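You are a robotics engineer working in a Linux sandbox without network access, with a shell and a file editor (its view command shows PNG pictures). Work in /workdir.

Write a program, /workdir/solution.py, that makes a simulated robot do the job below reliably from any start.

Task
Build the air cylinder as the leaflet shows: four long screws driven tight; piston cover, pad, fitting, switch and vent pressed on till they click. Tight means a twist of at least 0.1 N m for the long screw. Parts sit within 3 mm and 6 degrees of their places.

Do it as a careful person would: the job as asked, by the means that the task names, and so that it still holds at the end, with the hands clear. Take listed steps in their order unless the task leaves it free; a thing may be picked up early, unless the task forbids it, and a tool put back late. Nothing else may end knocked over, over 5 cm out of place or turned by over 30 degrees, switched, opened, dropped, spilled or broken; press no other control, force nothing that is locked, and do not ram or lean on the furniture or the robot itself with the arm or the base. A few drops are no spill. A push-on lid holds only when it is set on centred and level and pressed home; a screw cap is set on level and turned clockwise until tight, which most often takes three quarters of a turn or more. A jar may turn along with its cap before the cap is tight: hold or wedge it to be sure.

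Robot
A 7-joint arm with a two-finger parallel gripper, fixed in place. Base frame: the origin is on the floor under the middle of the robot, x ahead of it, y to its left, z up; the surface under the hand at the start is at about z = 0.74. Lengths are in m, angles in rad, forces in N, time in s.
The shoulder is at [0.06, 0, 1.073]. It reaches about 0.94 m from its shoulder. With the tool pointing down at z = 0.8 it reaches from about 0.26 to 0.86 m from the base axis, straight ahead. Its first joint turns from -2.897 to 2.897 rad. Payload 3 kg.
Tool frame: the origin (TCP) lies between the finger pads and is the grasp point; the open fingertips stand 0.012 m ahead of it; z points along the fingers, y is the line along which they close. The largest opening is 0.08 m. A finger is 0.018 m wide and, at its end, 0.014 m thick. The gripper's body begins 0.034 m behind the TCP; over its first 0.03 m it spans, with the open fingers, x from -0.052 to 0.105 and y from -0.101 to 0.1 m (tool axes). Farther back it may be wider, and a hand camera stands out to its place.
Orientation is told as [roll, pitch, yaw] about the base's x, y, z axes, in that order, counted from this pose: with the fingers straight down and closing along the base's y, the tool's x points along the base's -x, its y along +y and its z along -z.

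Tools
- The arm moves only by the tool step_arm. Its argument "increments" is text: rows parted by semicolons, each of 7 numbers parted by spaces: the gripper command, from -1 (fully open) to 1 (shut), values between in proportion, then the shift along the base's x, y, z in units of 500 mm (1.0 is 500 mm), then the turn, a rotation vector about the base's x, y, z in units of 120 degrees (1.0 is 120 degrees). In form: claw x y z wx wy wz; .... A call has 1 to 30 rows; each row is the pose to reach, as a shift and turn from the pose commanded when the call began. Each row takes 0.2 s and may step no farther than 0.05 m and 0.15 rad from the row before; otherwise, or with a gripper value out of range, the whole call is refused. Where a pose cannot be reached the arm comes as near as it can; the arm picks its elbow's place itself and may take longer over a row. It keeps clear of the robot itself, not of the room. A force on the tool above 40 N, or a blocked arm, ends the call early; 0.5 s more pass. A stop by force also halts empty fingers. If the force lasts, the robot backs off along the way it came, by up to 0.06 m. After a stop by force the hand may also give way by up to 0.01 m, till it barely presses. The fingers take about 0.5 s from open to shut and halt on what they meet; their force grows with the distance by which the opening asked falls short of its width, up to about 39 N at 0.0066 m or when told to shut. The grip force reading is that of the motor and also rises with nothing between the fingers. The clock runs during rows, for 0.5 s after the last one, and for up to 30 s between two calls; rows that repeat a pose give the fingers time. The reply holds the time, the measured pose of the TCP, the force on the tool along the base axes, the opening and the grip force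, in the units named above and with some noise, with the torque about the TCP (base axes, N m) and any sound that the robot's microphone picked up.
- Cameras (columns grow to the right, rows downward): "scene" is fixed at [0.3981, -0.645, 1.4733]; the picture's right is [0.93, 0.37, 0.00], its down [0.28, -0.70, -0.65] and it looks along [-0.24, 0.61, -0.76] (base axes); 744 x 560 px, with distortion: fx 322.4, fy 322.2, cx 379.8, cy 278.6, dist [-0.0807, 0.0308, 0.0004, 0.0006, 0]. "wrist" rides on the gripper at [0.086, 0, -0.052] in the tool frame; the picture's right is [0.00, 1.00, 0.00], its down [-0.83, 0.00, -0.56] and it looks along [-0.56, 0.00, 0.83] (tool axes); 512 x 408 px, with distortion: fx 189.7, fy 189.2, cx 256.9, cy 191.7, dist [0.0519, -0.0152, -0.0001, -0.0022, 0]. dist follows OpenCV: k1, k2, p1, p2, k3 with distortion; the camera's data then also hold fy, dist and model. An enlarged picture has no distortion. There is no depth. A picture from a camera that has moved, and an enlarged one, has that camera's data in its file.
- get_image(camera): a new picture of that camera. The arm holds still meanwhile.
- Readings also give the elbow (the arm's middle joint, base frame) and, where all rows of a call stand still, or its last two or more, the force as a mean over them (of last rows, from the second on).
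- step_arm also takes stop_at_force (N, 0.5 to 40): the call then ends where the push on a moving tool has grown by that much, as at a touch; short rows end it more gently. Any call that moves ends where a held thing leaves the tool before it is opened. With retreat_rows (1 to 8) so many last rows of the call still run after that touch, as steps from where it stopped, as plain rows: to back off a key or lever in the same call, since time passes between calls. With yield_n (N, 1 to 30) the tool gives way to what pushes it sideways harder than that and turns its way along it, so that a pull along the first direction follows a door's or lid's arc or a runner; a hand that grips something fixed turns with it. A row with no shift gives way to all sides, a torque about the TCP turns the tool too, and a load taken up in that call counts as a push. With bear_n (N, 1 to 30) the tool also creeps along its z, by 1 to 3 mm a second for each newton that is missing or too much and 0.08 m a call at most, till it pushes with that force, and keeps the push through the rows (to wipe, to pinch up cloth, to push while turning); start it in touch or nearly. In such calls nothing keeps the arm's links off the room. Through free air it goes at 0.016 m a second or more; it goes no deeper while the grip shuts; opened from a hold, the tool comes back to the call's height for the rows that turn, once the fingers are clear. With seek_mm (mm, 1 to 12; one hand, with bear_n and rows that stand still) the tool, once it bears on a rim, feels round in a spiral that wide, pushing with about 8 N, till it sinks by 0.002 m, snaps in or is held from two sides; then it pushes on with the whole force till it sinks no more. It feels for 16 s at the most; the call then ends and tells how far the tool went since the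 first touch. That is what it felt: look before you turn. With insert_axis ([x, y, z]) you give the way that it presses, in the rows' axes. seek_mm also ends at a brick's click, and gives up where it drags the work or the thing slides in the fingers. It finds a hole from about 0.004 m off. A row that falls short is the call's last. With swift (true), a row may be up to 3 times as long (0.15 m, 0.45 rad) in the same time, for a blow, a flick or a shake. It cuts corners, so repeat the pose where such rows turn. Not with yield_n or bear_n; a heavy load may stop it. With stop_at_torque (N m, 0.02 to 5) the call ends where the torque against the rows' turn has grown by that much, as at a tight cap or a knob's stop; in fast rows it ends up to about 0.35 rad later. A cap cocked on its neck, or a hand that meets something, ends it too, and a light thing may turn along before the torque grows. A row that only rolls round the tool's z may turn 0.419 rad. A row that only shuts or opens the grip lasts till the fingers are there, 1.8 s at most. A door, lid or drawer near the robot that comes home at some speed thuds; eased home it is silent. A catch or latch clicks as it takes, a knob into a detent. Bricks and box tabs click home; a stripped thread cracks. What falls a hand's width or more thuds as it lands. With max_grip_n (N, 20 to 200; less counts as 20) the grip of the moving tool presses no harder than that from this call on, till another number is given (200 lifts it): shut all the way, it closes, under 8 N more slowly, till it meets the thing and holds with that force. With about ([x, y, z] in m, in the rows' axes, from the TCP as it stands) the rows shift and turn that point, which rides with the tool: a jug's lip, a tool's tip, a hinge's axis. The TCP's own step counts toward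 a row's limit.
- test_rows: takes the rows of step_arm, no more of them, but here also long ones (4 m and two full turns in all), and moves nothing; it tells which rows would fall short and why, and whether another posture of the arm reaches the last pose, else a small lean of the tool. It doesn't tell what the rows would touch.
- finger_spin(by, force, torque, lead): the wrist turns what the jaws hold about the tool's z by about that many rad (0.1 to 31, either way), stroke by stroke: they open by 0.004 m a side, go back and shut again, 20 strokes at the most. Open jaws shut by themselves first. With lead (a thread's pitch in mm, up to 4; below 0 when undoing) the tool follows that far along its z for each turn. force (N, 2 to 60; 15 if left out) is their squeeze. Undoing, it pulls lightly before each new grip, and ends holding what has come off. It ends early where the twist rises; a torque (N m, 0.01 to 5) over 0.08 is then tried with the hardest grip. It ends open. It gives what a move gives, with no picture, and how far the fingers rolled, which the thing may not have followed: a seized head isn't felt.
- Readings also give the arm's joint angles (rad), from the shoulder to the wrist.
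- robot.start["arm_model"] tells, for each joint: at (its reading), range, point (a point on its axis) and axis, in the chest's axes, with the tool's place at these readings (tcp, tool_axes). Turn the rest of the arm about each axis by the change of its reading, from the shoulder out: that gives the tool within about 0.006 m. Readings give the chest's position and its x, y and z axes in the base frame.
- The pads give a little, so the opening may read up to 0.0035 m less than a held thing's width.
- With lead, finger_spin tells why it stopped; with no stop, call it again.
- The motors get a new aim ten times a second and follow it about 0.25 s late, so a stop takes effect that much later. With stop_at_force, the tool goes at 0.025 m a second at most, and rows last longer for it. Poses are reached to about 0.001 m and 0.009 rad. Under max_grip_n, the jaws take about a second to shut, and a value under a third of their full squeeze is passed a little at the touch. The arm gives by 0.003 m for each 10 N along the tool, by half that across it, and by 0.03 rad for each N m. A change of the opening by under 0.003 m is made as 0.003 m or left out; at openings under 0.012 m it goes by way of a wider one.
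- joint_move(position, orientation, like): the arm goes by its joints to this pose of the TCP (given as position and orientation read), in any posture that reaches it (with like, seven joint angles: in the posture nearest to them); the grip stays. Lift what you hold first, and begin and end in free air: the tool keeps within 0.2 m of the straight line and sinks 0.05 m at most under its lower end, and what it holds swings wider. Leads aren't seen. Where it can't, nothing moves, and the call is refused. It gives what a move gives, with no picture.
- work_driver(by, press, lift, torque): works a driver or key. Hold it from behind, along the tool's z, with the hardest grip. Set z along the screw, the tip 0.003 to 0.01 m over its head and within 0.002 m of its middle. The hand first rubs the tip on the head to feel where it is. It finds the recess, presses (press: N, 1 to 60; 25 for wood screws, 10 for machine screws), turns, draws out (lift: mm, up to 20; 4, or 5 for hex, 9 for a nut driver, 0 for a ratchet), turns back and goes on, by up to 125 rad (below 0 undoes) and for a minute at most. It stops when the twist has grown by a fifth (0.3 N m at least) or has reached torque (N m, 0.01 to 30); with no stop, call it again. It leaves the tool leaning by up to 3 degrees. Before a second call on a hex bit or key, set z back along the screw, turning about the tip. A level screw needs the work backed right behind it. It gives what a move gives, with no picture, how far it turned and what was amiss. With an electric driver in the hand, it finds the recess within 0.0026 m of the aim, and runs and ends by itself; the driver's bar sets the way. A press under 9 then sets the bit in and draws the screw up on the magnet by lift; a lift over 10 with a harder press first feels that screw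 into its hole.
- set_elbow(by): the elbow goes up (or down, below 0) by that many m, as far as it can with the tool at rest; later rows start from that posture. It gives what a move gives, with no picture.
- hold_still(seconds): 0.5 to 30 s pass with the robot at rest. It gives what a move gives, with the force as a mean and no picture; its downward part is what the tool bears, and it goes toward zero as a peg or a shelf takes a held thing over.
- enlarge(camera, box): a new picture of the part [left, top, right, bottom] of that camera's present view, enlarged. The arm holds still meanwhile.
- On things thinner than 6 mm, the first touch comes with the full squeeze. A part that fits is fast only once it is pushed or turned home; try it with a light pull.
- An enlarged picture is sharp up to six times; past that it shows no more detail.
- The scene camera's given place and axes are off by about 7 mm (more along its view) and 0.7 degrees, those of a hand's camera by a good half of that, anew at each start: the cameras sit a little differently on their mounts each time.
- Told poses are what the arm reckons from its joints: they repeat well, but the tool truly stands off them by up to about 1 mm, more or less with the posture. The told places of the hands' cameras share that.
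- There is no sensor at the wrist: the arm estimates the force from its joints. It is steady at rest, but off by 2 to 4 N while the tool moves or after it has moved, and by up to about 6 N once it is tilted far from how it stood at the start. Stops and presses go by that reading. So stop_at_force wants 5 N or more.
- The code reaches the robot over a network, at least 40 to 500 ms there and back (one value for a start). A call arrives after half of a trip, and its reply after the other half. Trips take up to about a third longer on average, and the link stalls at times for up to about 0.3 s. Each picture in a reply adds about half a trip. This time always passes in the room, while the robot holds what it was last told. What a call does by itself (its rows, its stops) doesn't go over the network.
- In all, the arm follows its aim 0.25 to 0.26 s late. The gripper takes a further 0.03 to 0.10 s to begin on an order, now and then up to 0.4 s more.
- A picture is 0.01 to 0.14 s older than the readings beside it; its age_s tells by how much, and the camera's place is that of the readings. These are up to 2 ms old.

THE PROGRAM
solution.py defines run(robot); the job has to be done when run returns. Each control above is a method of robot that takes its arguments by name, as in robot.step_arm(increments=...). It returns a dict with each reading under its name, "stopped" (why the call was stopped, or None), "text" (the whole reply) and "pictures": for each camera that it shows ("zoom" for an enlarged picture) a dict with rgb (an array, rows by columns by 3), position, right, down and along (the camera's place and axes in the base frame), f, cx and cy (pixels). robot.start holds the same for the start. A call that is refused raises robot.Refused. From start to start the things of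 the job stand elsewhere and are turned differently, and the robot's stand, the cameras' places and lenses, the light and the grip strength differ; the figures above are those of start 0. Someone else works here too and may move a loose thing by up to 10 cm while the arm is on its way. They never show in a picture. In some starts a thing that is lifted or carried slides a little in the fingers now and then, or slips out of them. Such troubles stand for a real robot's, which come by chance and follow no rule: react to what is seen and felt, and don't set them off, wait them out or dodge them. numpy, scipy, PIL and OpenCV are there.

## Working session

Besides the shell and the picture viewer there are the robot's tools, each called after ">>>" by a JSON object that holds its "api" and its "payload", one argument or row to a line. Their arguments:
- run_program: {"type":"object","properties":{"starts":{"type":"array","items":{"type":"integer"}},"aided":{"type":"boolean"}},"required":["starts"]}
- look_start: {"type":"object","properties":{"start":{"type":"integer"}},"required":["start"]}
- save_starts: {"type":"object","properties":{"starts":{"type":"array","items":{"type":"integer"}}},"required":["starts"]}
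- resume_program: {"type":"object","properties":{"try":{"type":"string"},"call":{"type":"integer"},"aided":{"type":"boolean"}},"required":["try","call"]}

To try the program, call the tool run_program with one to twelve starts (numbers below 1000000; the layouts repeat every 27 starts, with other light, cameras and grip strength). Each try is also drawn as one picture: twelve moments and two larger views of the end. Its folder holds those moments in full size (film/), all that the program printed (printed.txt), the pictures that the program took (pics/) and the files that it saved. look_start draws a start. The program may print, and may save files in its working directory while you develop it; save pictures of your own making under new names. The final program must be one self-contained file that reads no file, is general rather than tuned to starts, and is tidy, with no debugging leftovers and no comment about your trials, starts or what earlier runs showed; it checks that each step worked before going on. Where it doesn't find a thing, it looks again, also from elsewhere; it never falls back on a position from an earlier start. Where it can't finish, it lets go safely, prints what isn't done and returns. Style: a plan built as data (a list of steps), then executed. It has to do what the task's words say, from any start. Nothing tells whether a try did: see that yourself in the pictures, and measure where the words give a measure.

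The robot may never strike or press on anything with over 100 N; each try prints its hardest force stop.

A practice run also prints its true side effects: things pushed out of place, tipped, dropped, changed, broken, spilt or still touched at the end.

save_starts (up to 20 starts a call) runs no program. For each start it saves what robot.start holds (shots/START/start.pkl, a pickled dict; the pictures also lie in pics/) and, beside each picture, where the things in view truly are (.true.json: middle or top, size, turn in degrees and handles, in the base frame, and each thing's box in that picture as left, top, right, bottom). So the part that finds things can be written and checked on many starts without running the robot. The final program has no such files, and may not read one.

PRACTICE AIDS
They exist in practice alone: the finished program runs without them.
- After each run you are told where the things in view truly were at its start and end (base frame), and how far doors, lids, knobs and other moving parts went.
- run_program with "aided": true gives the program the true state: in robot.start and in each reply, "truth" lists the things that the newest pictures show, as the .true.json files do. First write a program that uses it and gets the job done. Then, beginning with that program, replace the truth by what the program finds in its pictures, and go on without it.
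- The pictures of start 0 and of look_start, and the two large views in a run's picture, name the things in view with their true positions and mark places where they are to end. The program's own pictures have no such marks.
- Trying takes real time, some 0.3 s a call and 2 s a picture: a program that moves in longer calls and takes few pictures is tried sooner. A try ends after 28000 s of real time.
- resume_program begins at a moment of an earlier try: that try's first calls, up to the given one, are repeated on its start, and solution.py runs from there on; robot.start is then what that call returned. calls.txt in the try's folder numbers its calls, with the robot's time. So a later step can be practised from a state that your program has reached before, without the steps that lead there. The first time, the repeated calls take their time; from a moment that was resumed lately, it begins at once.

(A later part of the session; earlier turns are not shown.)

```bash
cd /workdir; cat dev/src/80_grasp* dev/src/90_skills* dev/src/95_plan*
```

```text
# ---------------------------------------------------------------- planning a grasp

RELEASE_GAP = 3.5 * MM
CLEARANCES = [(14 * MM, 7 * MM, 0.0), (6 * MM, 6 * MM, 0.6), (3 * MM, 4 * MM, 1.5), (1 * MM, 3 * MM, 3.5)]


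@dataclass
class Stance:
    """A pose of the tool that the arm can take, and how much there is against it."""
    tool: np.ndarray
    joints: np.ndarray
    cost: float
    opening: float
    fall: float = 0.0           # how far above its goal the held thing has to be let go


@dataclass
class Transfer:
    """A way to take a thing and to set it down."""
    thing: Thing
    grip: Grip
    hold: np.ndarray            # the thing's pose in the tool's frame
    pick: Stance
    place: Stance

    def __post_init__(self):
        self.spin = inverse(self.thing.pose) @ self.pick.tool @ self.hold

    def spun(self, thing):
        return thing.pose @ self.spin

    @property
    def goal(self):
        return shifted(self.place.tool, -UP * self.place.fall) @ self.hold


def grasps(thing):
    """All ways to put the fingers round a thing from above: (grip, tilt, pose of the thing, pose of the tool).
    A round thing's pose is spun so that the hold doesn't depend on the side it is taken from."""
    upright = abs(thing.pose[2, 2]) > 0.7
    level = 0 if upright or thing.kind.folds else heading(thing.pose[2, :3])
    for grip in thing.kind.grips:
        point = apply(thing.pose, np.array(grip.point) * MM)
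        for spin in np.array(grip.spins or range(0, 360, 15 if upright else 180)) * DEG + level:
            spun = thing.pose if grip.spins else thing.pose @ pose(rot=turn(UP * spin))
            for tilt in np.arange(-180, 180, 10) * DEG:
                rot = thing.pose[:3, :3] @ tool_axes(spin, tilt)
                if rot[2, 2] < -np.cos(43 * DEG) and abs(rot[2, 1]) < 0.4:
                    tool = pose(point - 3 * MM * rot[:, 2], rot)
                    tips = tool[2, 3] + 12 * MM * rot[2, 2] - 9 * MM * abs(rot[2, 0])
                    yield grip, tilt, spun, shifted(tool, UP * (point[2] - grip.depth * MM - tips))


class Planner:
    """Chooses grasps with which the hand keeps clear of everything, where it takes a thing and where it sets it."""

    def __init__(self, pilot):
        self.pilot, self.chain = pilot, pilot.chain

    def stance(self, tool, cost, opening, points, rise, fall=0.0):
        """The stance at a pose, from which the tool can also go straight up by rise; None if there is none."""
        for joints in self.chain.postures(tool):
            room = arm_room(self.chain, joints, points)
            higher = self.chain.solve(shifted(tool, UP * rise), joints)
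            if room > 12 * MM and higher is not None and np.abs(higher - joints).max() < 1.2:
                strain = max(self.chain.strain(joints), self.chain.strain(higher))
                return Stance(tool, joints, cost + 1.5 * strain + max(0.0, 2 - room / 0.02), opening, fall)
        return None

    def best_stance(self, tools, opening, points, most_fall, rise):
        """The best stance among some poses for a hand that may stop short of them by most_fall."""
        options = []
        for tool in tools:
            near = around(points, tool[:3, 3], 0.2)
            falls = [(lift_needed(tool, opening, near, margin), cost) for margin, _, cost in CLEARANCES]
            options += sorted([(cost + fall / 0.03, fall, shifted(tool, UP * fall)) for fall, cost in falls
                               if fall <= most_fall], key=lambda option: option[0])[:1]
        best = None
        for cost, fall, tool in sorted(options, key=lambda option: option[0]):
            if best and best.cost < cost + 0.25:
                break
            stance = self.stance(tool, cost, opening, points, rise, fall)
            best = stance if stance and (not best or stance.cost < best.cost) else best
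        return best

    def picks(self, thing, points):
        """The clear grasps of a thing, the roomiest first: (cost, grip, tilt, hold, tool, opening)."""
        near, own, options = around(points, thing.centre, 0.2 + thing.kind.shape.radius), tops(thing.skin), []
        for grip, tilt, spun, tool in grasps(thing):
            spare = (grip.depth - 2) * MM
            if lift_needed(tool, grip.width * MM + 2 * CLEARANCES[-1][1], own, 0.3 * MM) > spare:
                continue
            for margin, gap, cost in CLEARANCES:
                opening = grip.width * MM + 2 * gap
                lift = max(lift_needed(tool, opening, near, margin), lift_needed(tool, opening, own, 0.3 * MM))
                if lift <= spare:
                    cost += 0.3 * thing.kind.grips.index(grip) + 2 * (1 + tool[2, 2]) + lift / 0.01
                    tool = shifted(tool, UP * lift)
                    options.append((cost, grip, tilt, inverse(tool) @ spun, tool, opening))
                    break
        return sorted(options, key=lambda option: option[0])

    def transfer(self, thing, goals, most_fall, without=()):
        """The best way to bring a thing to one of some poses, as if the things without weren't there; or None."""
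        points = self.pilot.obstacles(thing, *without)
        places, best = {}, None
        for cost, grip, tilt, hold, tool, opening in self.picks(thing, points):
            key = (grip, tilt, *np.round(hold[:3, 3] / (2 * MM)), *np.round(hold[:3, 0] * bool(grip.spins)))
            if best and cost + 0.25 > best.pick.cost + best.place.cost:
                break
            if key not in places:
                tools = [place for place in np.array(goals) @ inverse(hold) if place[2, 2] < 0.1]
                places[key] = hold, self.best_stance(tools, grip.width * MM + 2 * RELEASE_GAP, points, most_fall, 0.12)
            like, place = places[key]
            if place and (not best or cost + place.cost + 0.25 < best.pick.cost + best.place.cost):
                pick = self.stance(tool, cost, opening, points, 0.12)
                if pick and (not best or pick.cost + place.cost < best.pick.cost + best.place.cost):
                    best = Transfer(thing, grip, hold, pick, replace(place, tool=place.tool @ like @ inverse(hold)))
        return best

# ---------------------------------------------------------------- handling the parts

class Moved(Trouble):
    """Things are not where they were when the move was planned."""


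class Hand:
    """Takes things, carries them and sets them down, by what the camera shows."""

    def __init__(self, surveyor):
        self.surveyor, self.pilot, self.camera = surveyor, surveyor.pilot, surveyor.camera
        self.arm, self.things = self.pilot.arm, surveyor.things

    def look(self, points, margin=10 * MM):
        view = self.camera.look(points, margin)
        self.arm.tool = view.tool
        return view

    def lower(self, goal, speed=0.025, force=8):
        """Goes to a pose unless it meets something. Returns by how much it stays above it."""
        self.arm.move(goal, speed=speed, stop_at_force=force)
        return self.arm.tool[2, 3] - goal[2, 3]

    def rise(self, height, speed=0.23):
        self.arm.move(shifted(self.arm.tool, UP * height), speed=speed)

    def take(self, transfer):
        thing, pick, arm = transfer.thing, transfer.pick, self.arm
        arm.aim_fingers(pick.opening)
        self.pilot.travel(self.pilot.raised(pick.tool, Pilot.CRUISE), pick.joints)
        above = self.look(thing.skin, 0.08)
        if not self.surveyor.confirm(above):
            raise Moved(f"things near the {thing.kind.name} were moved")
        grasp = inverse(transfer.hold)
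        arm.move(shifted(transfer.spun(thing) @ grasp, UP * 0.04))
        close = self.look(thing.skin)
        spread = np.maximum(resting_spread(thing.kind, 1.5 * MM), 1.5 * MM)
        score, seen = verified(thing, [above, close], spread, self.surveyor.others(thing))
        NOTE("take", thing.kind.name, score=score, shift=(seen.centre - thing.centre) / MM, tilt=angle_between(seen.pose[:3, 2], thing.pose[:3, 2]) / DEG, view=close, things=[seen])
        if score < 0.1:
            self.surveyor.find_again([thing])
            raise Moved(f"the {thing.kind.name} was moved")
        thing.pose = seen.pose
        tool = transfer.spun(thing) @ grasp
        arm.move(shifted(tool, UP * 0.022), speed=0.1)
        short = self.lower(tool)
        if short > 2.5 * MM:
            self.rise(0.05)
            raise Trouble(f"the fingers met something beside the {thing.kind.name}")
        arm.fingers(0.0)
        NOTE("grip", short=short / MM, opening=arm.opening / MM, width=transfer.grip.width)
        self.things.remove(thing)
        self.pilot.load = Thing(thing.kind, transfer.hold)
        self.rise(0.05, speed=0.08)
        NOTE("lifted", opening=arm.opening / MM, force=arm.force)

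    def aim(self, goal, work, hold):
        """Measures the load in the fingers and the work under it in one picture. Returns the
        pose of the tool that brings the load to its goal."""
        load, arm = self.pilot.load, self.arm
        held = Thing(load.kind, arm.tool @ load.pose)
        target = apply(goal, load.kind.shape.skin)
        view = self.look(np.vstack([held.skin, target[target[:, 2] > held.skin[:, 2].min() - 0.05]]), 15 * MM)
        centre = apply(load.pose, load.kind.shape.centre)
        grip = np.array([0, 0, 3 * MM])
        x, support = fit_edges([Sighting(view, load.kind.shape, lambda x: view.tool @ nudged(hold, x, grip), work)],
                               [1.5 * MM, 0.7 * MM, 1.2 * MM, 0.01, 0.02, 0.01])
        load.pose = nudged(hold, x, grip)
        held = Thing(load.kind, view.tool @ load.pose)
        shift, borne = fit_edges([Sighting(view, thing.kind.shape, lambda x, t=thing: shifted(t.pose, x),
                                           in_line([held] + [other for other in work if other is not thing], thing, view))
                                  for thing in work], [MM, MM, MM])
        NOTE("aim", support=support, x=np.r_[x[:3] / MM, x[3:] / DEG], shift=shift / MM, borne=borne, view=view,
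             things=[held] + [Thing(t.kind, shifted(t.pose, shift)) for t in work])
        goal = shifted(goal, shift)
        if not load.kind.folds:
            goal = pose(goal[:3, 3], turn_between(held.pose[:3, 2], goal[:3, 2]) @ held.pose[:3, :3])
        return goal @ inverse(load.pose)

    def hover_lift(self, kind, goal, work):
        """How far above its goal a thing is clear of the work."""
        thing = Thing(kind, goal)
        skin = thing.skin
        points = np.vstack([other.skin for other in work])
        reach = np.linalg.norm(skin[:, :2] - goal[:2, 3], axis=1).max()
        return around(points, goal[:3, 3], reach + 2 * MM)[:, 2].max() + 7 * MM - skin[:, 2].min()

    def set_down(self, transfer, work, looks=()):
        arm, kind = self.arm, transfer.thing.kind
        goal, fall = transfer.goal, transfer.place.fall
        hover = max(fall, self.hover_lift(kind, goal, work))
        self.pilot.travel(shifted(transfer.place.tool, UP * (hover - fall + 10 * MM)), transfer.place.joints)
        for lift in [hover, *looks]:
            arm.move(shifted(arm.tool, UP * (lift + (goal @ inverse(self.pilot.load.pose))[2, 3] - arm.tool[2, 3])), speed=0.06)
            for _ in range(3):
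                tool = self.aim(goal, work, transfer.hold)
                error = apply(tool @ self.pilot.load.pose, [0, 0, 0]) - apply(arm.tool @ self.pilot.load.pose, [0, 0, 0])
                lean = angle_between((tool @ self.pilot.load.pose)[:3, 2], (arm.tool @ self.pilot.load.pose)[:3, 2])
                NOTE("error", error=error / MM, lean=lean / DEG)
                if length(error[:2]) < 0.3 * MM and lean < 0.5 * DEG:
                    break
                arm.move(shifted(tool, UP * lift), speed=0.05)
        short = self.lower(shifted(tool, UP * fall), 0.015)
        NOTE("lowered", short=short / MM, fall=fall / MM, force=arm.force)
        arm.fingers(transfer.place.opening)
        self.pilot.load = None
        thing = Thing(kind, goal)
        self.things.append(thing)
        self.rise(hover - fall + 0.03, speed=0.1)
        return thing

# ---------------------------------------------------------------- the plan

@dataclass
class Put:
    """Set a part in its seat; in mm, in the fixture's frame."""
    kind: Kind
    height: float
    at: tuple = (0, 0)
    most_fall: float = 0        # how far it may slide down by itself
    looks: tuple = ()           # heights over the seat at which to aim again

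    def __str__(self):
        return f"put the {self.kind.name} in its place"


@dataclass
class Press:
    """Press the part that was put last till it clicks."""
    kind: Kind

    def __str__(self):
        return f"press the {self.kind.name} home"


@dataclass
class Drive:
    """Drive the screws tight, and put the driver back."""

    def __str__(self):
        return "drive the long screws tight"


PLAN = [
    Put(GASKET, 34, most_fall=4),
    Put(FITTING, 22.4, PORT, most_fall=7), Press(FITTING),
    Put(SWITCH, 20, POCKET, most_fall=5), Press(SWITCH),
    Put(ROD, 36),
    Put(SEAL, 49, most_fall=120),
    Put(MAGNET, 57, most_fall=120),
    Put(SEAL, 65, most_fall=120),
    Put(COVER, 74, most_fall=120), Press(COVER),
    Put(SPRING, 82, most_fall=120),
    Put(BUMPER, 122, most_fall=120),
    Put(BARREL, 38, most_fall=25, looks=(50,)),
    Put(CAP, 138, most_fall=4),
    *[Put(SCREW, 34, at, most_fall=20) for at in BOLTS], Drive(),
    Put(BUSH, 139.5, most_fall=10),
    Put(WIPER, 160.5, most_fall=10),
    Put(PAD, 178.5, most_fall=5), Press(PAD),
    Put(VENT, 145, VENT_HOLE, most_fall=5), Press(VENT),
]


class Job:
    def __init__(self, robot):
        self.arm = Arm(robot)
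        self.camera = Camera(self.arm)
        self.pilot = Pilot(self.arm, [])
        self.surveyor = Surveyor(self.pilot, self.camera)
        self.planner = Planner(self.pilot)
        self.hand = Hand(self.surveyor)

    def put(self, step):
        seat = self.surveyor.fixture.pose @ pose(np.r_[step.at, step.height] * MM)
        goals = [seat @ likeness for likeness in step.kind.likenesses()]
        transfers = [self.planner.transfer(thing, goals, step.most_fall * MM) for thing in self.surveyor.at_hand(step.kind)]
        transfer = min(filter(None, transfers), key=lambda t: t.pick.cost + t.place.cost)
        NOTE("plan", step.kind.name, cost=(transfer.pick.cost, transfer.place.cost), fall=transfer.place.fall / MM,
             tilt=[np.arctan2(T[2, 0], -T[2, 2]) / DEG for T in (transfer.pick.tool, transfer.place.tool)])
        self.hand.take(transfer)
        thing = self.hand.set_down(transfer, self.surveyor.built, [look * MM for look in step.looks])
        self.surveyor.built.append(thing)
        self.check(thing)

    def check(self, thing):
        view = self.hand.look(thing.skin, 0.03)
        score, seen = verified(thing, [view], [0.4 * MM, 0.4 * MM, 3 * MM, 0.02, 0.02, 0.02], self.surveyor.others(thing))
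        NOTE("check", thing.kind.name, score=score, at=apply(inverse(self.surveyor.fixture.pose), seen.pose[:3, 3]) / MM,
             lean=angle_between(seen.pose[:3, 2], UP) / DEG, view=view, things=[seen])
        if score > 0.14:
            thing.pose = seen.pose

    def press(self, step):
        thing = self.surveyor.built[-1]
        top = thing.centre * [1, 1, 0] + UP * thing.skin[:, 2].max()
        opening = 20 * MM if thing.kind is COVER else 0.0
        tools = []
        for yaw in np.arange(0, 360, 15) * DEG:
            for tilt in np.array([-70, -62, 78, 85] if thing.kind is COVER else [0]) * DEG:
                rot = tool_axes(yaw, tilt)
                touch = np.array([-9 * np.sign(tilt), 0, 12]) * MM
                tools.append(pose(top - rot @ touch, rot))
        points = self.pilot.obstacles(thing)
        stance = self.planner.best_stance(tools, opening, points[(points[:, 2] > top[2]) | (np.linalg.norm(points[:, :2] - top[:2], axis=1) > 0.026)], 0.0, 0.12)
        NOTE("press plan", cost=stance.cost, tilt=np.arctan2(stance.tool[2, 0], -stance.tool[2, 2]) / DEG)
        self.arm.aim_fingers(opening)
        self.pilot.travel(shifted(stance.tool, UP * (0.13 if thing.kind is COVER else 0.03)), stance.joints)
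        view = self.hand.look(thing.skin, 0.03)
        score, seen = verified(thing, [view], [MM, MM, MM, 0.005, 0.005, 0.005], self.surveyor.others(thing))
        tool = shifted(stance.tool, seen.centre - thing.centre)
        NOTE("press aim", score=score, shift=(seen.centre - thing.centre) / MM, view=view, things=[seen])
        self.arm.move(shifted(tool, UP * 4 * MM), speed=0.08)
        for k in range(10):
            self.arm.move(shifted(self.arm.tool, -UP * 3 * MM), speed=0.008, stop_at_force=34)
            NOTE("pressing", dz=(self.arm.tool[2, 3] - tool[2, 3]) / MM, force=self.arm.force)
            if self.arm.force[2] > 32 or self.arm.stopped or self.arm.heard:
                break
        self.hand.rise(0.05, 0.1)
        self.check(thing)

    def drive(self, step):
        arm, hand, built = self.arm, self.hand, self.surveyor.built
        driver = self.surveyor.at_hand(DRIVER)[0]
        screws = [thing for thing in built if thing.kind is SCREW]
        frame = self.surveyor.fixture.pose
        over = frame @ pose(UP * (0.2 - BIT_TIP * MM))
        transfer = self.planner.transfer(driver, [over @ pose(rot=turn(UP * a * DEG)) for a in range(0, 360, 30)], 0)
        NOTE("plan", cost=(transfer.pick.cost, transfer.place.cost))
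        hand.take(transfer)
        home = driver.pose
        self.pilot.travel(shifted(transfer.place.tool, UP * 0.02), transfer.place.joints)
        view = hand.look(apply(arm.tool @ transfer.hold, [0, 0, 0.02]), 0.02)
        NOTE("tip", view=view, things=[Thing(DRIVER, arm.tool @ transfer.hold)])
        if CFG.get("tip"):
            raise Trouble("tip")
        for screw in screws:
            head = apply(screw.pose, UP * 134.5 * MM)
            goal = pose(head + UP * (6 - BIT_TIP) * MM, transfer.goal[:3, :3])
            tool = goal @ inverse(self.pilot.load.pose)
            arm.move(pose([*tool[:2, 3], arm.tool[2, 3]], tool[:3, :3]), shifted(tool, UP * 6 * MM), speed=0.1)
            for _ in range(3):
                tool = hand.aim(goal, built, transfer.hold)
                error = (tool @ self.pilot.load.pose)[:3, 3] - (arm.tool @ self.pilot.load.pose)[:3, 3]
                NOTE("error", error=error / MM)
                arm.move(tool, speed=0.05)
                if length(error[:2]) < 0.8 * MM:
                    break
            arm.read(arm.robot.work_driver(by=125, press=10, lift=4))
            NOTE("driven", dz=(arm.tool[2, 3] - tool[2, 3]) / MM, text=arm.text[arm.text.index("chest axes"):])
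            arm.move(shifted(tool, UP * 0.035), speed=0.1)
            self.check(screw)
        back = replace(transfer, place=replace(transfer.pick, tool=home @ inverse(transfer.hold)))
        hand.set_down(back, [thing for thing in self.pilot.things if thing.kind is DRIVER_RACK])

    def do(self, step):
        for _ in range(3):
            try:
                return {Put: self.put, Press: self.press, Drive: self.drive}[type(step)](step)
            except Moved as moved:
                print(moved)
```

```bash
cd /workdir; cat dev/lib.py dev/p1.py dev/p2.py dev/p3.py dev/d2.py dev/v.py
```

```text
import glob,pickle,sys,time
for f in sorted(glob.glob('/workdir/dev/src/*.py')): exec(compile(open(f).read(),f,'exec'))
from mont import mont
def NOTE(*a,**k): pass
EYE0=pose([0.0864,0,-0.052],np.stack([EY,np.cross([-0.5615,0,0.8275],EY),[-0.5615,0,0.8275]],1))
def told(z): return pose(z['position'],Rotation.from_matrix(np.stack([z['right'],z['down'],z['along']],1)).as_matrix())
def draw(s,x,scale=1,col=(0,0,255),im=None,count=25):
    if im is None: im=cv2.resize(s.view.rgb[...,::-1],None,fx=scale,fy=scale,interpolation=cv2.INTER_CUBIC)
    px,n,m=s.edges(x,count)
    for p in (px+0.5)*scale-0.5: 
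        q=tuple(np.round(p).astype(int)); 
        if 0<=q[0]<im.shape[1] and 0<=q[1]<im.shape[0]: im[q[1],q[0]]=col
    return im
def line_res(sights,x,width=1.5):
    """per line mean residual solved as radial / z offsets (mm)"""
    shape=sights[0].shape; keep=shape.lines; sol=shape.solids
    for k,l in enumerate(keep):
        A=[];b=[];w=[]
        for s in sights:
            t=s.place(x); eye=inverse(t)[:3,3]
            if len(l)==2: P=np.linspace(l[0],l[1],42)[1:-1]; W=np.tile(unit(l[1]-l[0]),(40,1))
            else: P=l[:-1]; W=unit(np.roll(P,-1,0)-np.roll(P,1,0))
            ok=~shape.hides(P,eye)&s.view.within(s.view.project(apply(t,P)),5)
            for sh,wh in s.screens: ok&=~sh.hides(apply(inverse(wh)@t,P),inverse(wh)[:3,3])
            P=P[ok];W=W[ok]
            if len(P)<3: continue
            pr=lambda Q:s.view.project(apply(t,Q))
            px=pr(P); n=unit(pr(P+W*1e-4)-px)[:,::-1]*[1,-1]
            o,wt=nearest_edges(s.view,px,n,width)
            D=[EX,EY,UP]+([np.cross(W,UP)] if len(l)>2 else [])
            A.append(np.stack([((pr(P+d*1e-5)-px)*n).sum(1)*100 for d in D],1)); b.append(o); w.append(wt)
        if not A: continue
        A=np.vstack(A);b=np.concatenate(b);w=np.concatenate(w); st=np.zeros(A.shape[1])
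        for _ in range(6):
            tr=w/(1+((b-A@st)/1.0)**2)**2; st=np.linalg.solve((A.T*tr)@A+np.eye(len(st))*2,(A.T*tr)@b)
        desc=f'line {np.round(l[0]/MM,1)}->{np.round(l[1]/MM,1)}' if len(l)==2 else f'circ c{np.round(l[:-1].mean(0)/MM,1)} r{length(l[0]-l[:-1].mean(0))/MM:.2f}'
        print(desc,'n',len(b),'sup %.2f'%tr.mean(),'d',np.round(st,2))
np.set_printoptions(suppress=True,linewidth=200,precision=4)
def fit_dims(build,dims,items,widths=(4,3,2,1.5,1.2,1,1),prior=3.0,verbose=True,fixed=()):
    """items: list of (view, place(y)->pose in camera, screens); y shared unknown vector with spread"""
    (items,spread)=items; names=[n for n in dims if n not in fixed]; dims=dict(dims); d0=dict(dims); spread=np.array(spread,float); y=np.zeros(len(spread))
    def mk(dd):
        global SKIN_STEP
        SKIN_STEP=0.03
        try: return build(**dd)
        finally: SKIN_STEP=0.004
    def pts(shape,eye,counts=None,step=0.0006):
        L=shape.lines+[l for so in shape.solids for l in so.outline(eye)]; P=[];W=[];C=[]
        if counts is not None and len(counts)!=len(L): return None
        for k,l in enumerate(L):
            run=np.r_[0,np.cumsum(np.linalg.norm(np.diff(l,axis=0),axis=1))]+1e-12*np.arange(len(l))
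            c=counts[k] if counts else max(2,min(80,round(run[-1]/step))); at=(np.arange(c)+.5)/c*run[-1]
            P.append(np.stack([np.interp(at,run,l[:,j]) for j in range(3)],1)); W.append(unit(np.diff(l,axis=0))[np.clip(np.searchsorted(run,at)-1,0,len(l)-2)]); C.append(c)
        return np.vstack(P),np.vstack(W),C
    for width in widths:
        shape=mk(dims); alts=[mk({**dims,n:dims[n]+0.01}) for n in names]
        A=[];b=[];w=[]
        for v,place,screens in items:
            t=place(y); eye=inverse(t)[:3,3]; P,W,C=pts(shape,eye)
            ok=~shape.hides(P,eye)&v.within(v.project(apply(t,P)),5)
            for sh,wh in screens: ok&=~sh.hides(apply(inverse(wh)@t,P),inverse(wh)[:3,3])
            if ok.sum()<3: continue
            px=v.project(apply(t,P[ok])); n=unit(v.project(apply(t,P[ok]+W[ok]*1e-4))-px)[:,::-1]*[1,-1]
            o,wt=nearest_edges(v,px,n,width)
            cols=[]
            for a in alts:
                q=pts(a,eye,C); cols.append(((v.project(apply(t,q[0][ok]))-px)*n).sum(1)/0.01*prior if q else 0*o)
            cols+=[((v.project(apply(place(y+1e-5*e),P[ok]))-px)*n).sum(1)/1e-5*s for e,s in zip(np.eye(len(y)),spread)]
            A.append(np.stack(cols,1));b.append(o);w.append(wt)
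        A=np.vstack(A);b=np.concatenate(b);w=np.concatenate(w); st=np.zeros(A.shape[1])
        cur=np.r_[[(dims[n]-d0[n])/prior for n in names],y/spread]
        for _ in range(4):
            tr=w/(1+((b-A@st)/width)**2)**2; Hm=(A.T*tr*.1)@A+np.eye(len(st)); st=np.linalg.solve(Hm,(A.T*tr*.1)@b-cur)
        for k,n in enumerate(names): dims[n]+=st[k]*prior
        y=y+st[len(names):]*spread
    sd=np.sqrt(np.diag(np.linalg.inv(Hm)))
    if verbose: print('sup %.2f'%tr.mean(),' '.join(f'{n}={dims[n]:.2f}({sd[k]*prior:.2f})' for k,n in enumerate(names)),'| y',np.round(y[:12]*1000,2))
    shape=build(**dims)
    return dims,y,[Sighting(v,shape,lambda x,p=place:p(y),sc) for v,place,sc in items]
def show(S,cols=3,scale=1.0,f='dev/show.png'):
    cv2.imwrite('/workdir/'+f,mont([draw(s,np.zeros(1),scale,count=60) for s in S],cols))
KN={'piston rod':ROD,'piston seal':SEAL,'magnet ring':MAGNET,'return spring':SPRING,'bumper ring':BUMPER,'barrel gasket':GASKET,'cylinder barrel':BARREL,'front cap':CAP,'rod bush':BUSH,'piston cover':COVER,'stopper pad':PAD,'air fitting':FITTING,'vent filter':VENT,'piston switch':SWITCH,'long screw':SCREW,'wiper ring':WIPER}
OLD_MOUNT=pose([0.0864,0,-0.052],Camera.AXES)
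SV={int(f.split('start')[1].split('/')[0]):f for f in sorted(glob.glob('/workdir/runs/01[457]_*/sv.pkl'))}
def load(s):
    d=pickle.load(open(SV[s],'rb')); err=inverse(OLD_MOUNT)@d['mount']
    d['views']=[View(z,told(z)@err,z['tool'],z['opening'],d['bench']) for z in d['shots']]
    d['wide']=d['views'][-6:]; d['fix']=Thing(FIXTURE,d['fixture'])
    return d
def overlay(v,things,scale=1,col=(0,0,255)):
    im=cv2.resize(v.rgb[...,::-1],None,fx=scale,fy=scale,interpolation=cv2.INTER_CUBIC)
    for t in things: draw(Sighting(v,t.kind.shape,lambda x:t.pose),np.zeros(1),scale,col,im,40)
    return im
ALLK={k.name:k for k in globals().copy().values() if isinstance(k,Kind)}
def found(s): return [Thing(ALLK[n],p) for n,p in pickle.load(open(f'/workdir/dev/found/{s}.pkl','rb'))]
def true_things(d,screens):
    out=[]
    for t in d['truth']:
        k=KN[t['name']]
        if k is SCREW or k is SWITCH: continue
        rest=k.rests[-1] if t['tilt']>45 else k.rests[0]
        c=[]
        for y in (np.arange(4)*90 if t['tilt']>45 or k is CAP else [0]):
            T=pose(rot=turn(UP*(t['yaw']+y)*DEG))@rest; T=shifted(T,t['centre']-apply(T,k.shape.centre)); th=Thing(k,T)
            th,s=measure(th,d['wide'],resting_spread(k,1.5*MM),screens); p=PaintTest(th,d['wide'],screens).scores([th.pose])[0]; th.sp=(s,p); c.append((s*p,th))
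        th=max(c,key=lambda a:a[0])[1]
        if not any(o.kind is k and length(o.centre-th.centre)<.01 for o in out): out.append(th)
    return out
from lib import *
from multiprocessing import Pool
def at(z,xy=(0,0)): return pose(np.r_[xy,z]*MM)
SEATS=[(GASKET,at(34),4),(FITTING,at(22.4,PORT),0),(SWITCH,at(20,POCKET),0),(ROD,at(36),0),(SEAL,at(49),120),(MAGNET,at(57),120),(SEAL,at(65),120),(COVER,at(74),120),(SPRING,at(82),120),(BUMPER,at(122),120),(BARREL,at(38),25),(CAP,at(138),4)]+[(SCREW,at(34,b),20) for b in BOLTS]+[(BUSH,at(139.5),10),(WIPER,at(160.5),10),(PAD,at(178.5),0),(VENT,at(145,VENT_HOLE),0)]
TT=pickle.load(open('dev/found/true.pkl','rb'))
def work(s):
    d=pickle.load(open(SV[s],'rb'))
    class R: start=d['start']
    things=[t for t in found(s) if t.kind not in LOOSE and t.kind is not GASKET]+[Thing(ALLK[n],p) for n,p in TT[s]]
    F=things[0]; pl=Planner(Pilot(Arm(R()),things)); built=[F]; out=[]; t0=time.time()
    for k,seat,fall in SEATS:
        goals=[F.pose@seat@l for l in k.likenesses()]
        c=[t for t in things if t.kind is k and t not in built]
        if not c: out.append("(no "+k.name+")"); continue
        tr=[x for x in [pl.transfer(t,goals,fall*MM) for t in c[:2]] if x]
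        if tr:
            x=min(tr,key=lambda x:x.pick.cost+x.place.cost); t=x.thing
            tilt=lambda T:round(np.arctan2(T[2,0],-T[2,2])/DEG)
            if len(sys.argv)>1 or x.pick.cost>3 or x.place.cost>5.5: out.append('%s %.1f/%.1f t%d/%d f%d'%(k.name[-6:],x.pick.cost,x.place.cost,tilt(x.pick.tool),tilt(x.place.tool),x.place.fall/MM))
        else: t=c[0]; out.append('**%s NONE(%d picks)'%(k.name,len(pl.picks(t,pl.pilot.obstacles(t)))))
        t.pose=F.pose@seat; built.append(t)
    return '%d %.0fs '%(s,time.time()-t0)+'; '.join(out)
if __name__=='__main__':
    cv2.setNumThreads(1)
    with Pool(2) as p:
        for o in p.imap(work,list(map(int,sys.argv[1:])) or sorted(SV)): print(o,flush=True)
from lib import *
from p1 import SEATS,TT,at
def setup(s):
    d=pickle.load(open(SV[s],'rb'))
    class R: start=d['start']
    things=[t for t in found(s) if t.kind not in LOOSE and t.kind is not GASKET]+[Thing(ALLK[n],p) for n,p in TT[s]]
    return things,Planner(Pilot(Arm(R()),things))
tilt=lambda T:round(np.arctan2(T[2,0],-T[2,2])/DEG)
if __name__=='__main__':
  for s in map(int,sys.argv[1:]):
    things,pl=setup(s); F=things[0]
    t=[t for t in things if t.kind is FITTING][0]
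    pts=pl.pilot.obstacles(t)
    pk=pl.picks(t,pts)
    print(s,[(round(p[0],1),tilt(p[4]),round(p[2]/DEG)) for p in pk])
    for cost,grip,tl,hold,tool,op in pk:
        if tilt(tool)<-5:
            for l in FITTING.likenesses():
                T=F.pose@at(22.4,PORT)@l@inverse(hold)
                if T[2,2]>0.1: continue
                near=around(pts,T[:3,3],0.2)
                blk=[o.kind.name for o in things if o is not t and lift_needed(T,0.022,o.skin,1*MM)>max(0,lift_needed(T,0.022,o.skin[:1]*0,1*MM))]
                ps=pl.chain.postures(T)
                print('  pick',tilt(tool),'place',tilt(T),'az',round(heading(F.pose[:3,:3].T@T[:3,2])/DEG),'z %.0f'%((T[2,3]-BENCH_Z)/MM),'low',np.round((hand_lowest(T,.022)[6:]-BENCH_Z)/MM),'lift %.1f'%(lift_needed(T,0.022,near,1*MM)/MM),blk,[(round(pl.chain.strain(q),1),round(arm_room(pl.chain,q,pts)/MM)) for q in ps])
from p2 import *
def crop(s,name,idx=0,R=0.15,N=330):
    d=load(s); things,pl=setup(s); F=things[0]
    c=[t for t in things if t.kind.name==name]
    t=min(c,key=lambda t:len(pl.picks(t,pl.pilot.obstacles(t)))) if len(c)>1 else c[0]
    v=max(d['wide'],key=lambda v:v.shows(t.skin,[o for o in things if o is not t]).mean()-length(flat(v.camera[:3,3]-t.centre)))
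    out=unit(flat(t.centre-pl.chain.shoulder)); fr=pose(flat(t.centre)+UP*(BENCH_Z+.008),F.pose[:3,:3])
    g=np.linspace(-R,R,N); P=apply(fr,np.dstack([*np.meshgrid(g,-g),np.zeros((N,N))]))
    im=sample(np.ascontiguousarray(v.rgb[...,::-1]),v.pixels(P)); im=cv2.convertScaleAbs(im,alpha=1.3)
    o=fr[:3,:3].T@-out; cv2.line(im,(N//2,N//2)+np.int32([o[0]*N*.35,-o[1]*N*.35]),(N//2,N//2)+np.int32([o[0]*N*.5,-o[1]*N*.5]),(0,255,0),2)
    cv2.circle(im,(N//2,N//2),36,(0,0,255),1)
    cv2.putText(im,'%d %s r%.2f'%(s,name,length(flat(t.centre-pl.chain.shoulder))),(4,16),0,.5,(0,255,255),1)
    return im
if __name__=='__main__':
    cases=[(0,'vent'),(2,'vent'),(3,'vent'),(7,'vent'),(11,'vent'),(12,'vent'),(17,'vent'),(22,'vent'),(6,'fitting'),(22,'fitting'),(24,'fitting'),(3,'front cap'),(7,'front cap'),(24,'front cap'),(4,'seal'),(9,'seal'),(3,'rod'),(26,'rod'),(5,'pad'),(10,'pad')]
    cv2.imwrite('dev/show.png',mont([crop(*c) for c in cases],5))
from lib import *
from multiprocessing import Pool
def work(s):
    d=load(s); F=d['fix']; sw=(d['wide'],F.pose@pose([0,0.05,0]),(0.72,0.36)); known=[F]; t0=time.time()
    furn=identify(list(FURNITURE),*sw,known,.32); known+=furn
    out='%d furn %d min %.2f'%(s,len(furn),min(t.score for t in furn))+str([(round(float(t.score),2),np.round((inverse(F.pose)@t.pose)[:2,3]/MM).tolist(),round(heading((inverse(F.pose)@t.pose)[:3,0])/DEG)) for t in furn if t.kind is LEAFLET])
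    for r in furn:
        known+=contents(r,d['wide'])
    parts=identify(LOOSE,*sw,known,.32); known+=parts
    bad=[]; sc=[]
    tr={ (t['name'],tuple(np.round(t['centre'],2))):t for t in d['truth']}.values()
    for t in tr:
        k=KN[t['name']]; c=[(length((p.centre-t['centre'])),p) for p in known if p.kind is k]
        if not c: bad.append(k.name+' MISSING '+str([(round(float(a),2),int(length(b.centre-t['centre'])/MM)) for a,b in findings(k,Sweep(*sw,known))])); continue
        e,p=min(c,key=lambda a:a[0])
        if e>4*MM: bad.append('%s off %dmm(%.2f)'%(k.name,e/MM,getattr(p,'score',0)))
        elif getattr(p,'score',1)<.33: sc.append('%s %.2f'%(k.name,p.score))
    pickle.dump([(t.kind.name,t.pose) for t in known],open(f'dev/found/{s}.pkl','wb'))
    return out+' %.0fs BAD %s | low %s'%(time.time()-t0,bad,sc)
if __name__=='__main__':
    cv2.setNumThreads(1)
    with Pool(2) as p:
        for o in p.imap(work,list(map(int,sys.argv[1:])) or sorted(SV)): print(o,flush=True)
"""v.py RUN n n n ... -> montage of noted views with overlays"""
from lib import *
def loadv(run,n):
    d=pickle.load(open(glob.glob(f'/workdir/runs/{run}*/v{n:03d}.pkl')[0],'rb'))
    v=View(dict(rgb=d['rgb'],f=d['f'],cx=d['c'][0],cy=d['c'][1]),d['camera'],d['tool'],d['opening'],d['bench'])
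    return v,[Thing(ALLK[k],p) for k,p in d['things']],[Thing(ALLK[k],p) for k,p in d['all']],d['tag']
def over(v,things,screens=(),scale=1):
    im=cv2.resize(v.rgb[...,::-1],None,fx=scale,fy=scale,interpolation=cv2.INTER_CUBIC)
    for i,t in enumerate(things): draw(Sighting(v,t.kind.shape,lambda x:t.pose,[o for o in [*things,*screens] if length(o.centre-t.centre)>.003 or o.kind is not t.kind]),np.zeros(1),scale,(0,0,255) if i==0 else (0,255,0),im,40)
    return im
if __name__=='__main__':
    ims=[]
    for n in sys.argv[2:]:
        v,th,al,tag=loadv(sys.argv[1],int(n)); im=over(v,th,al); cv2.putText(im,f'{n} {tag}',(4,16),0,.5,(0,255,255),1); ims.append(im)
    cv2.imwrite('/workdir/dev/show.png',mont(ims,min(len(ims),3 if len(ims)!=4 else 2)))
```

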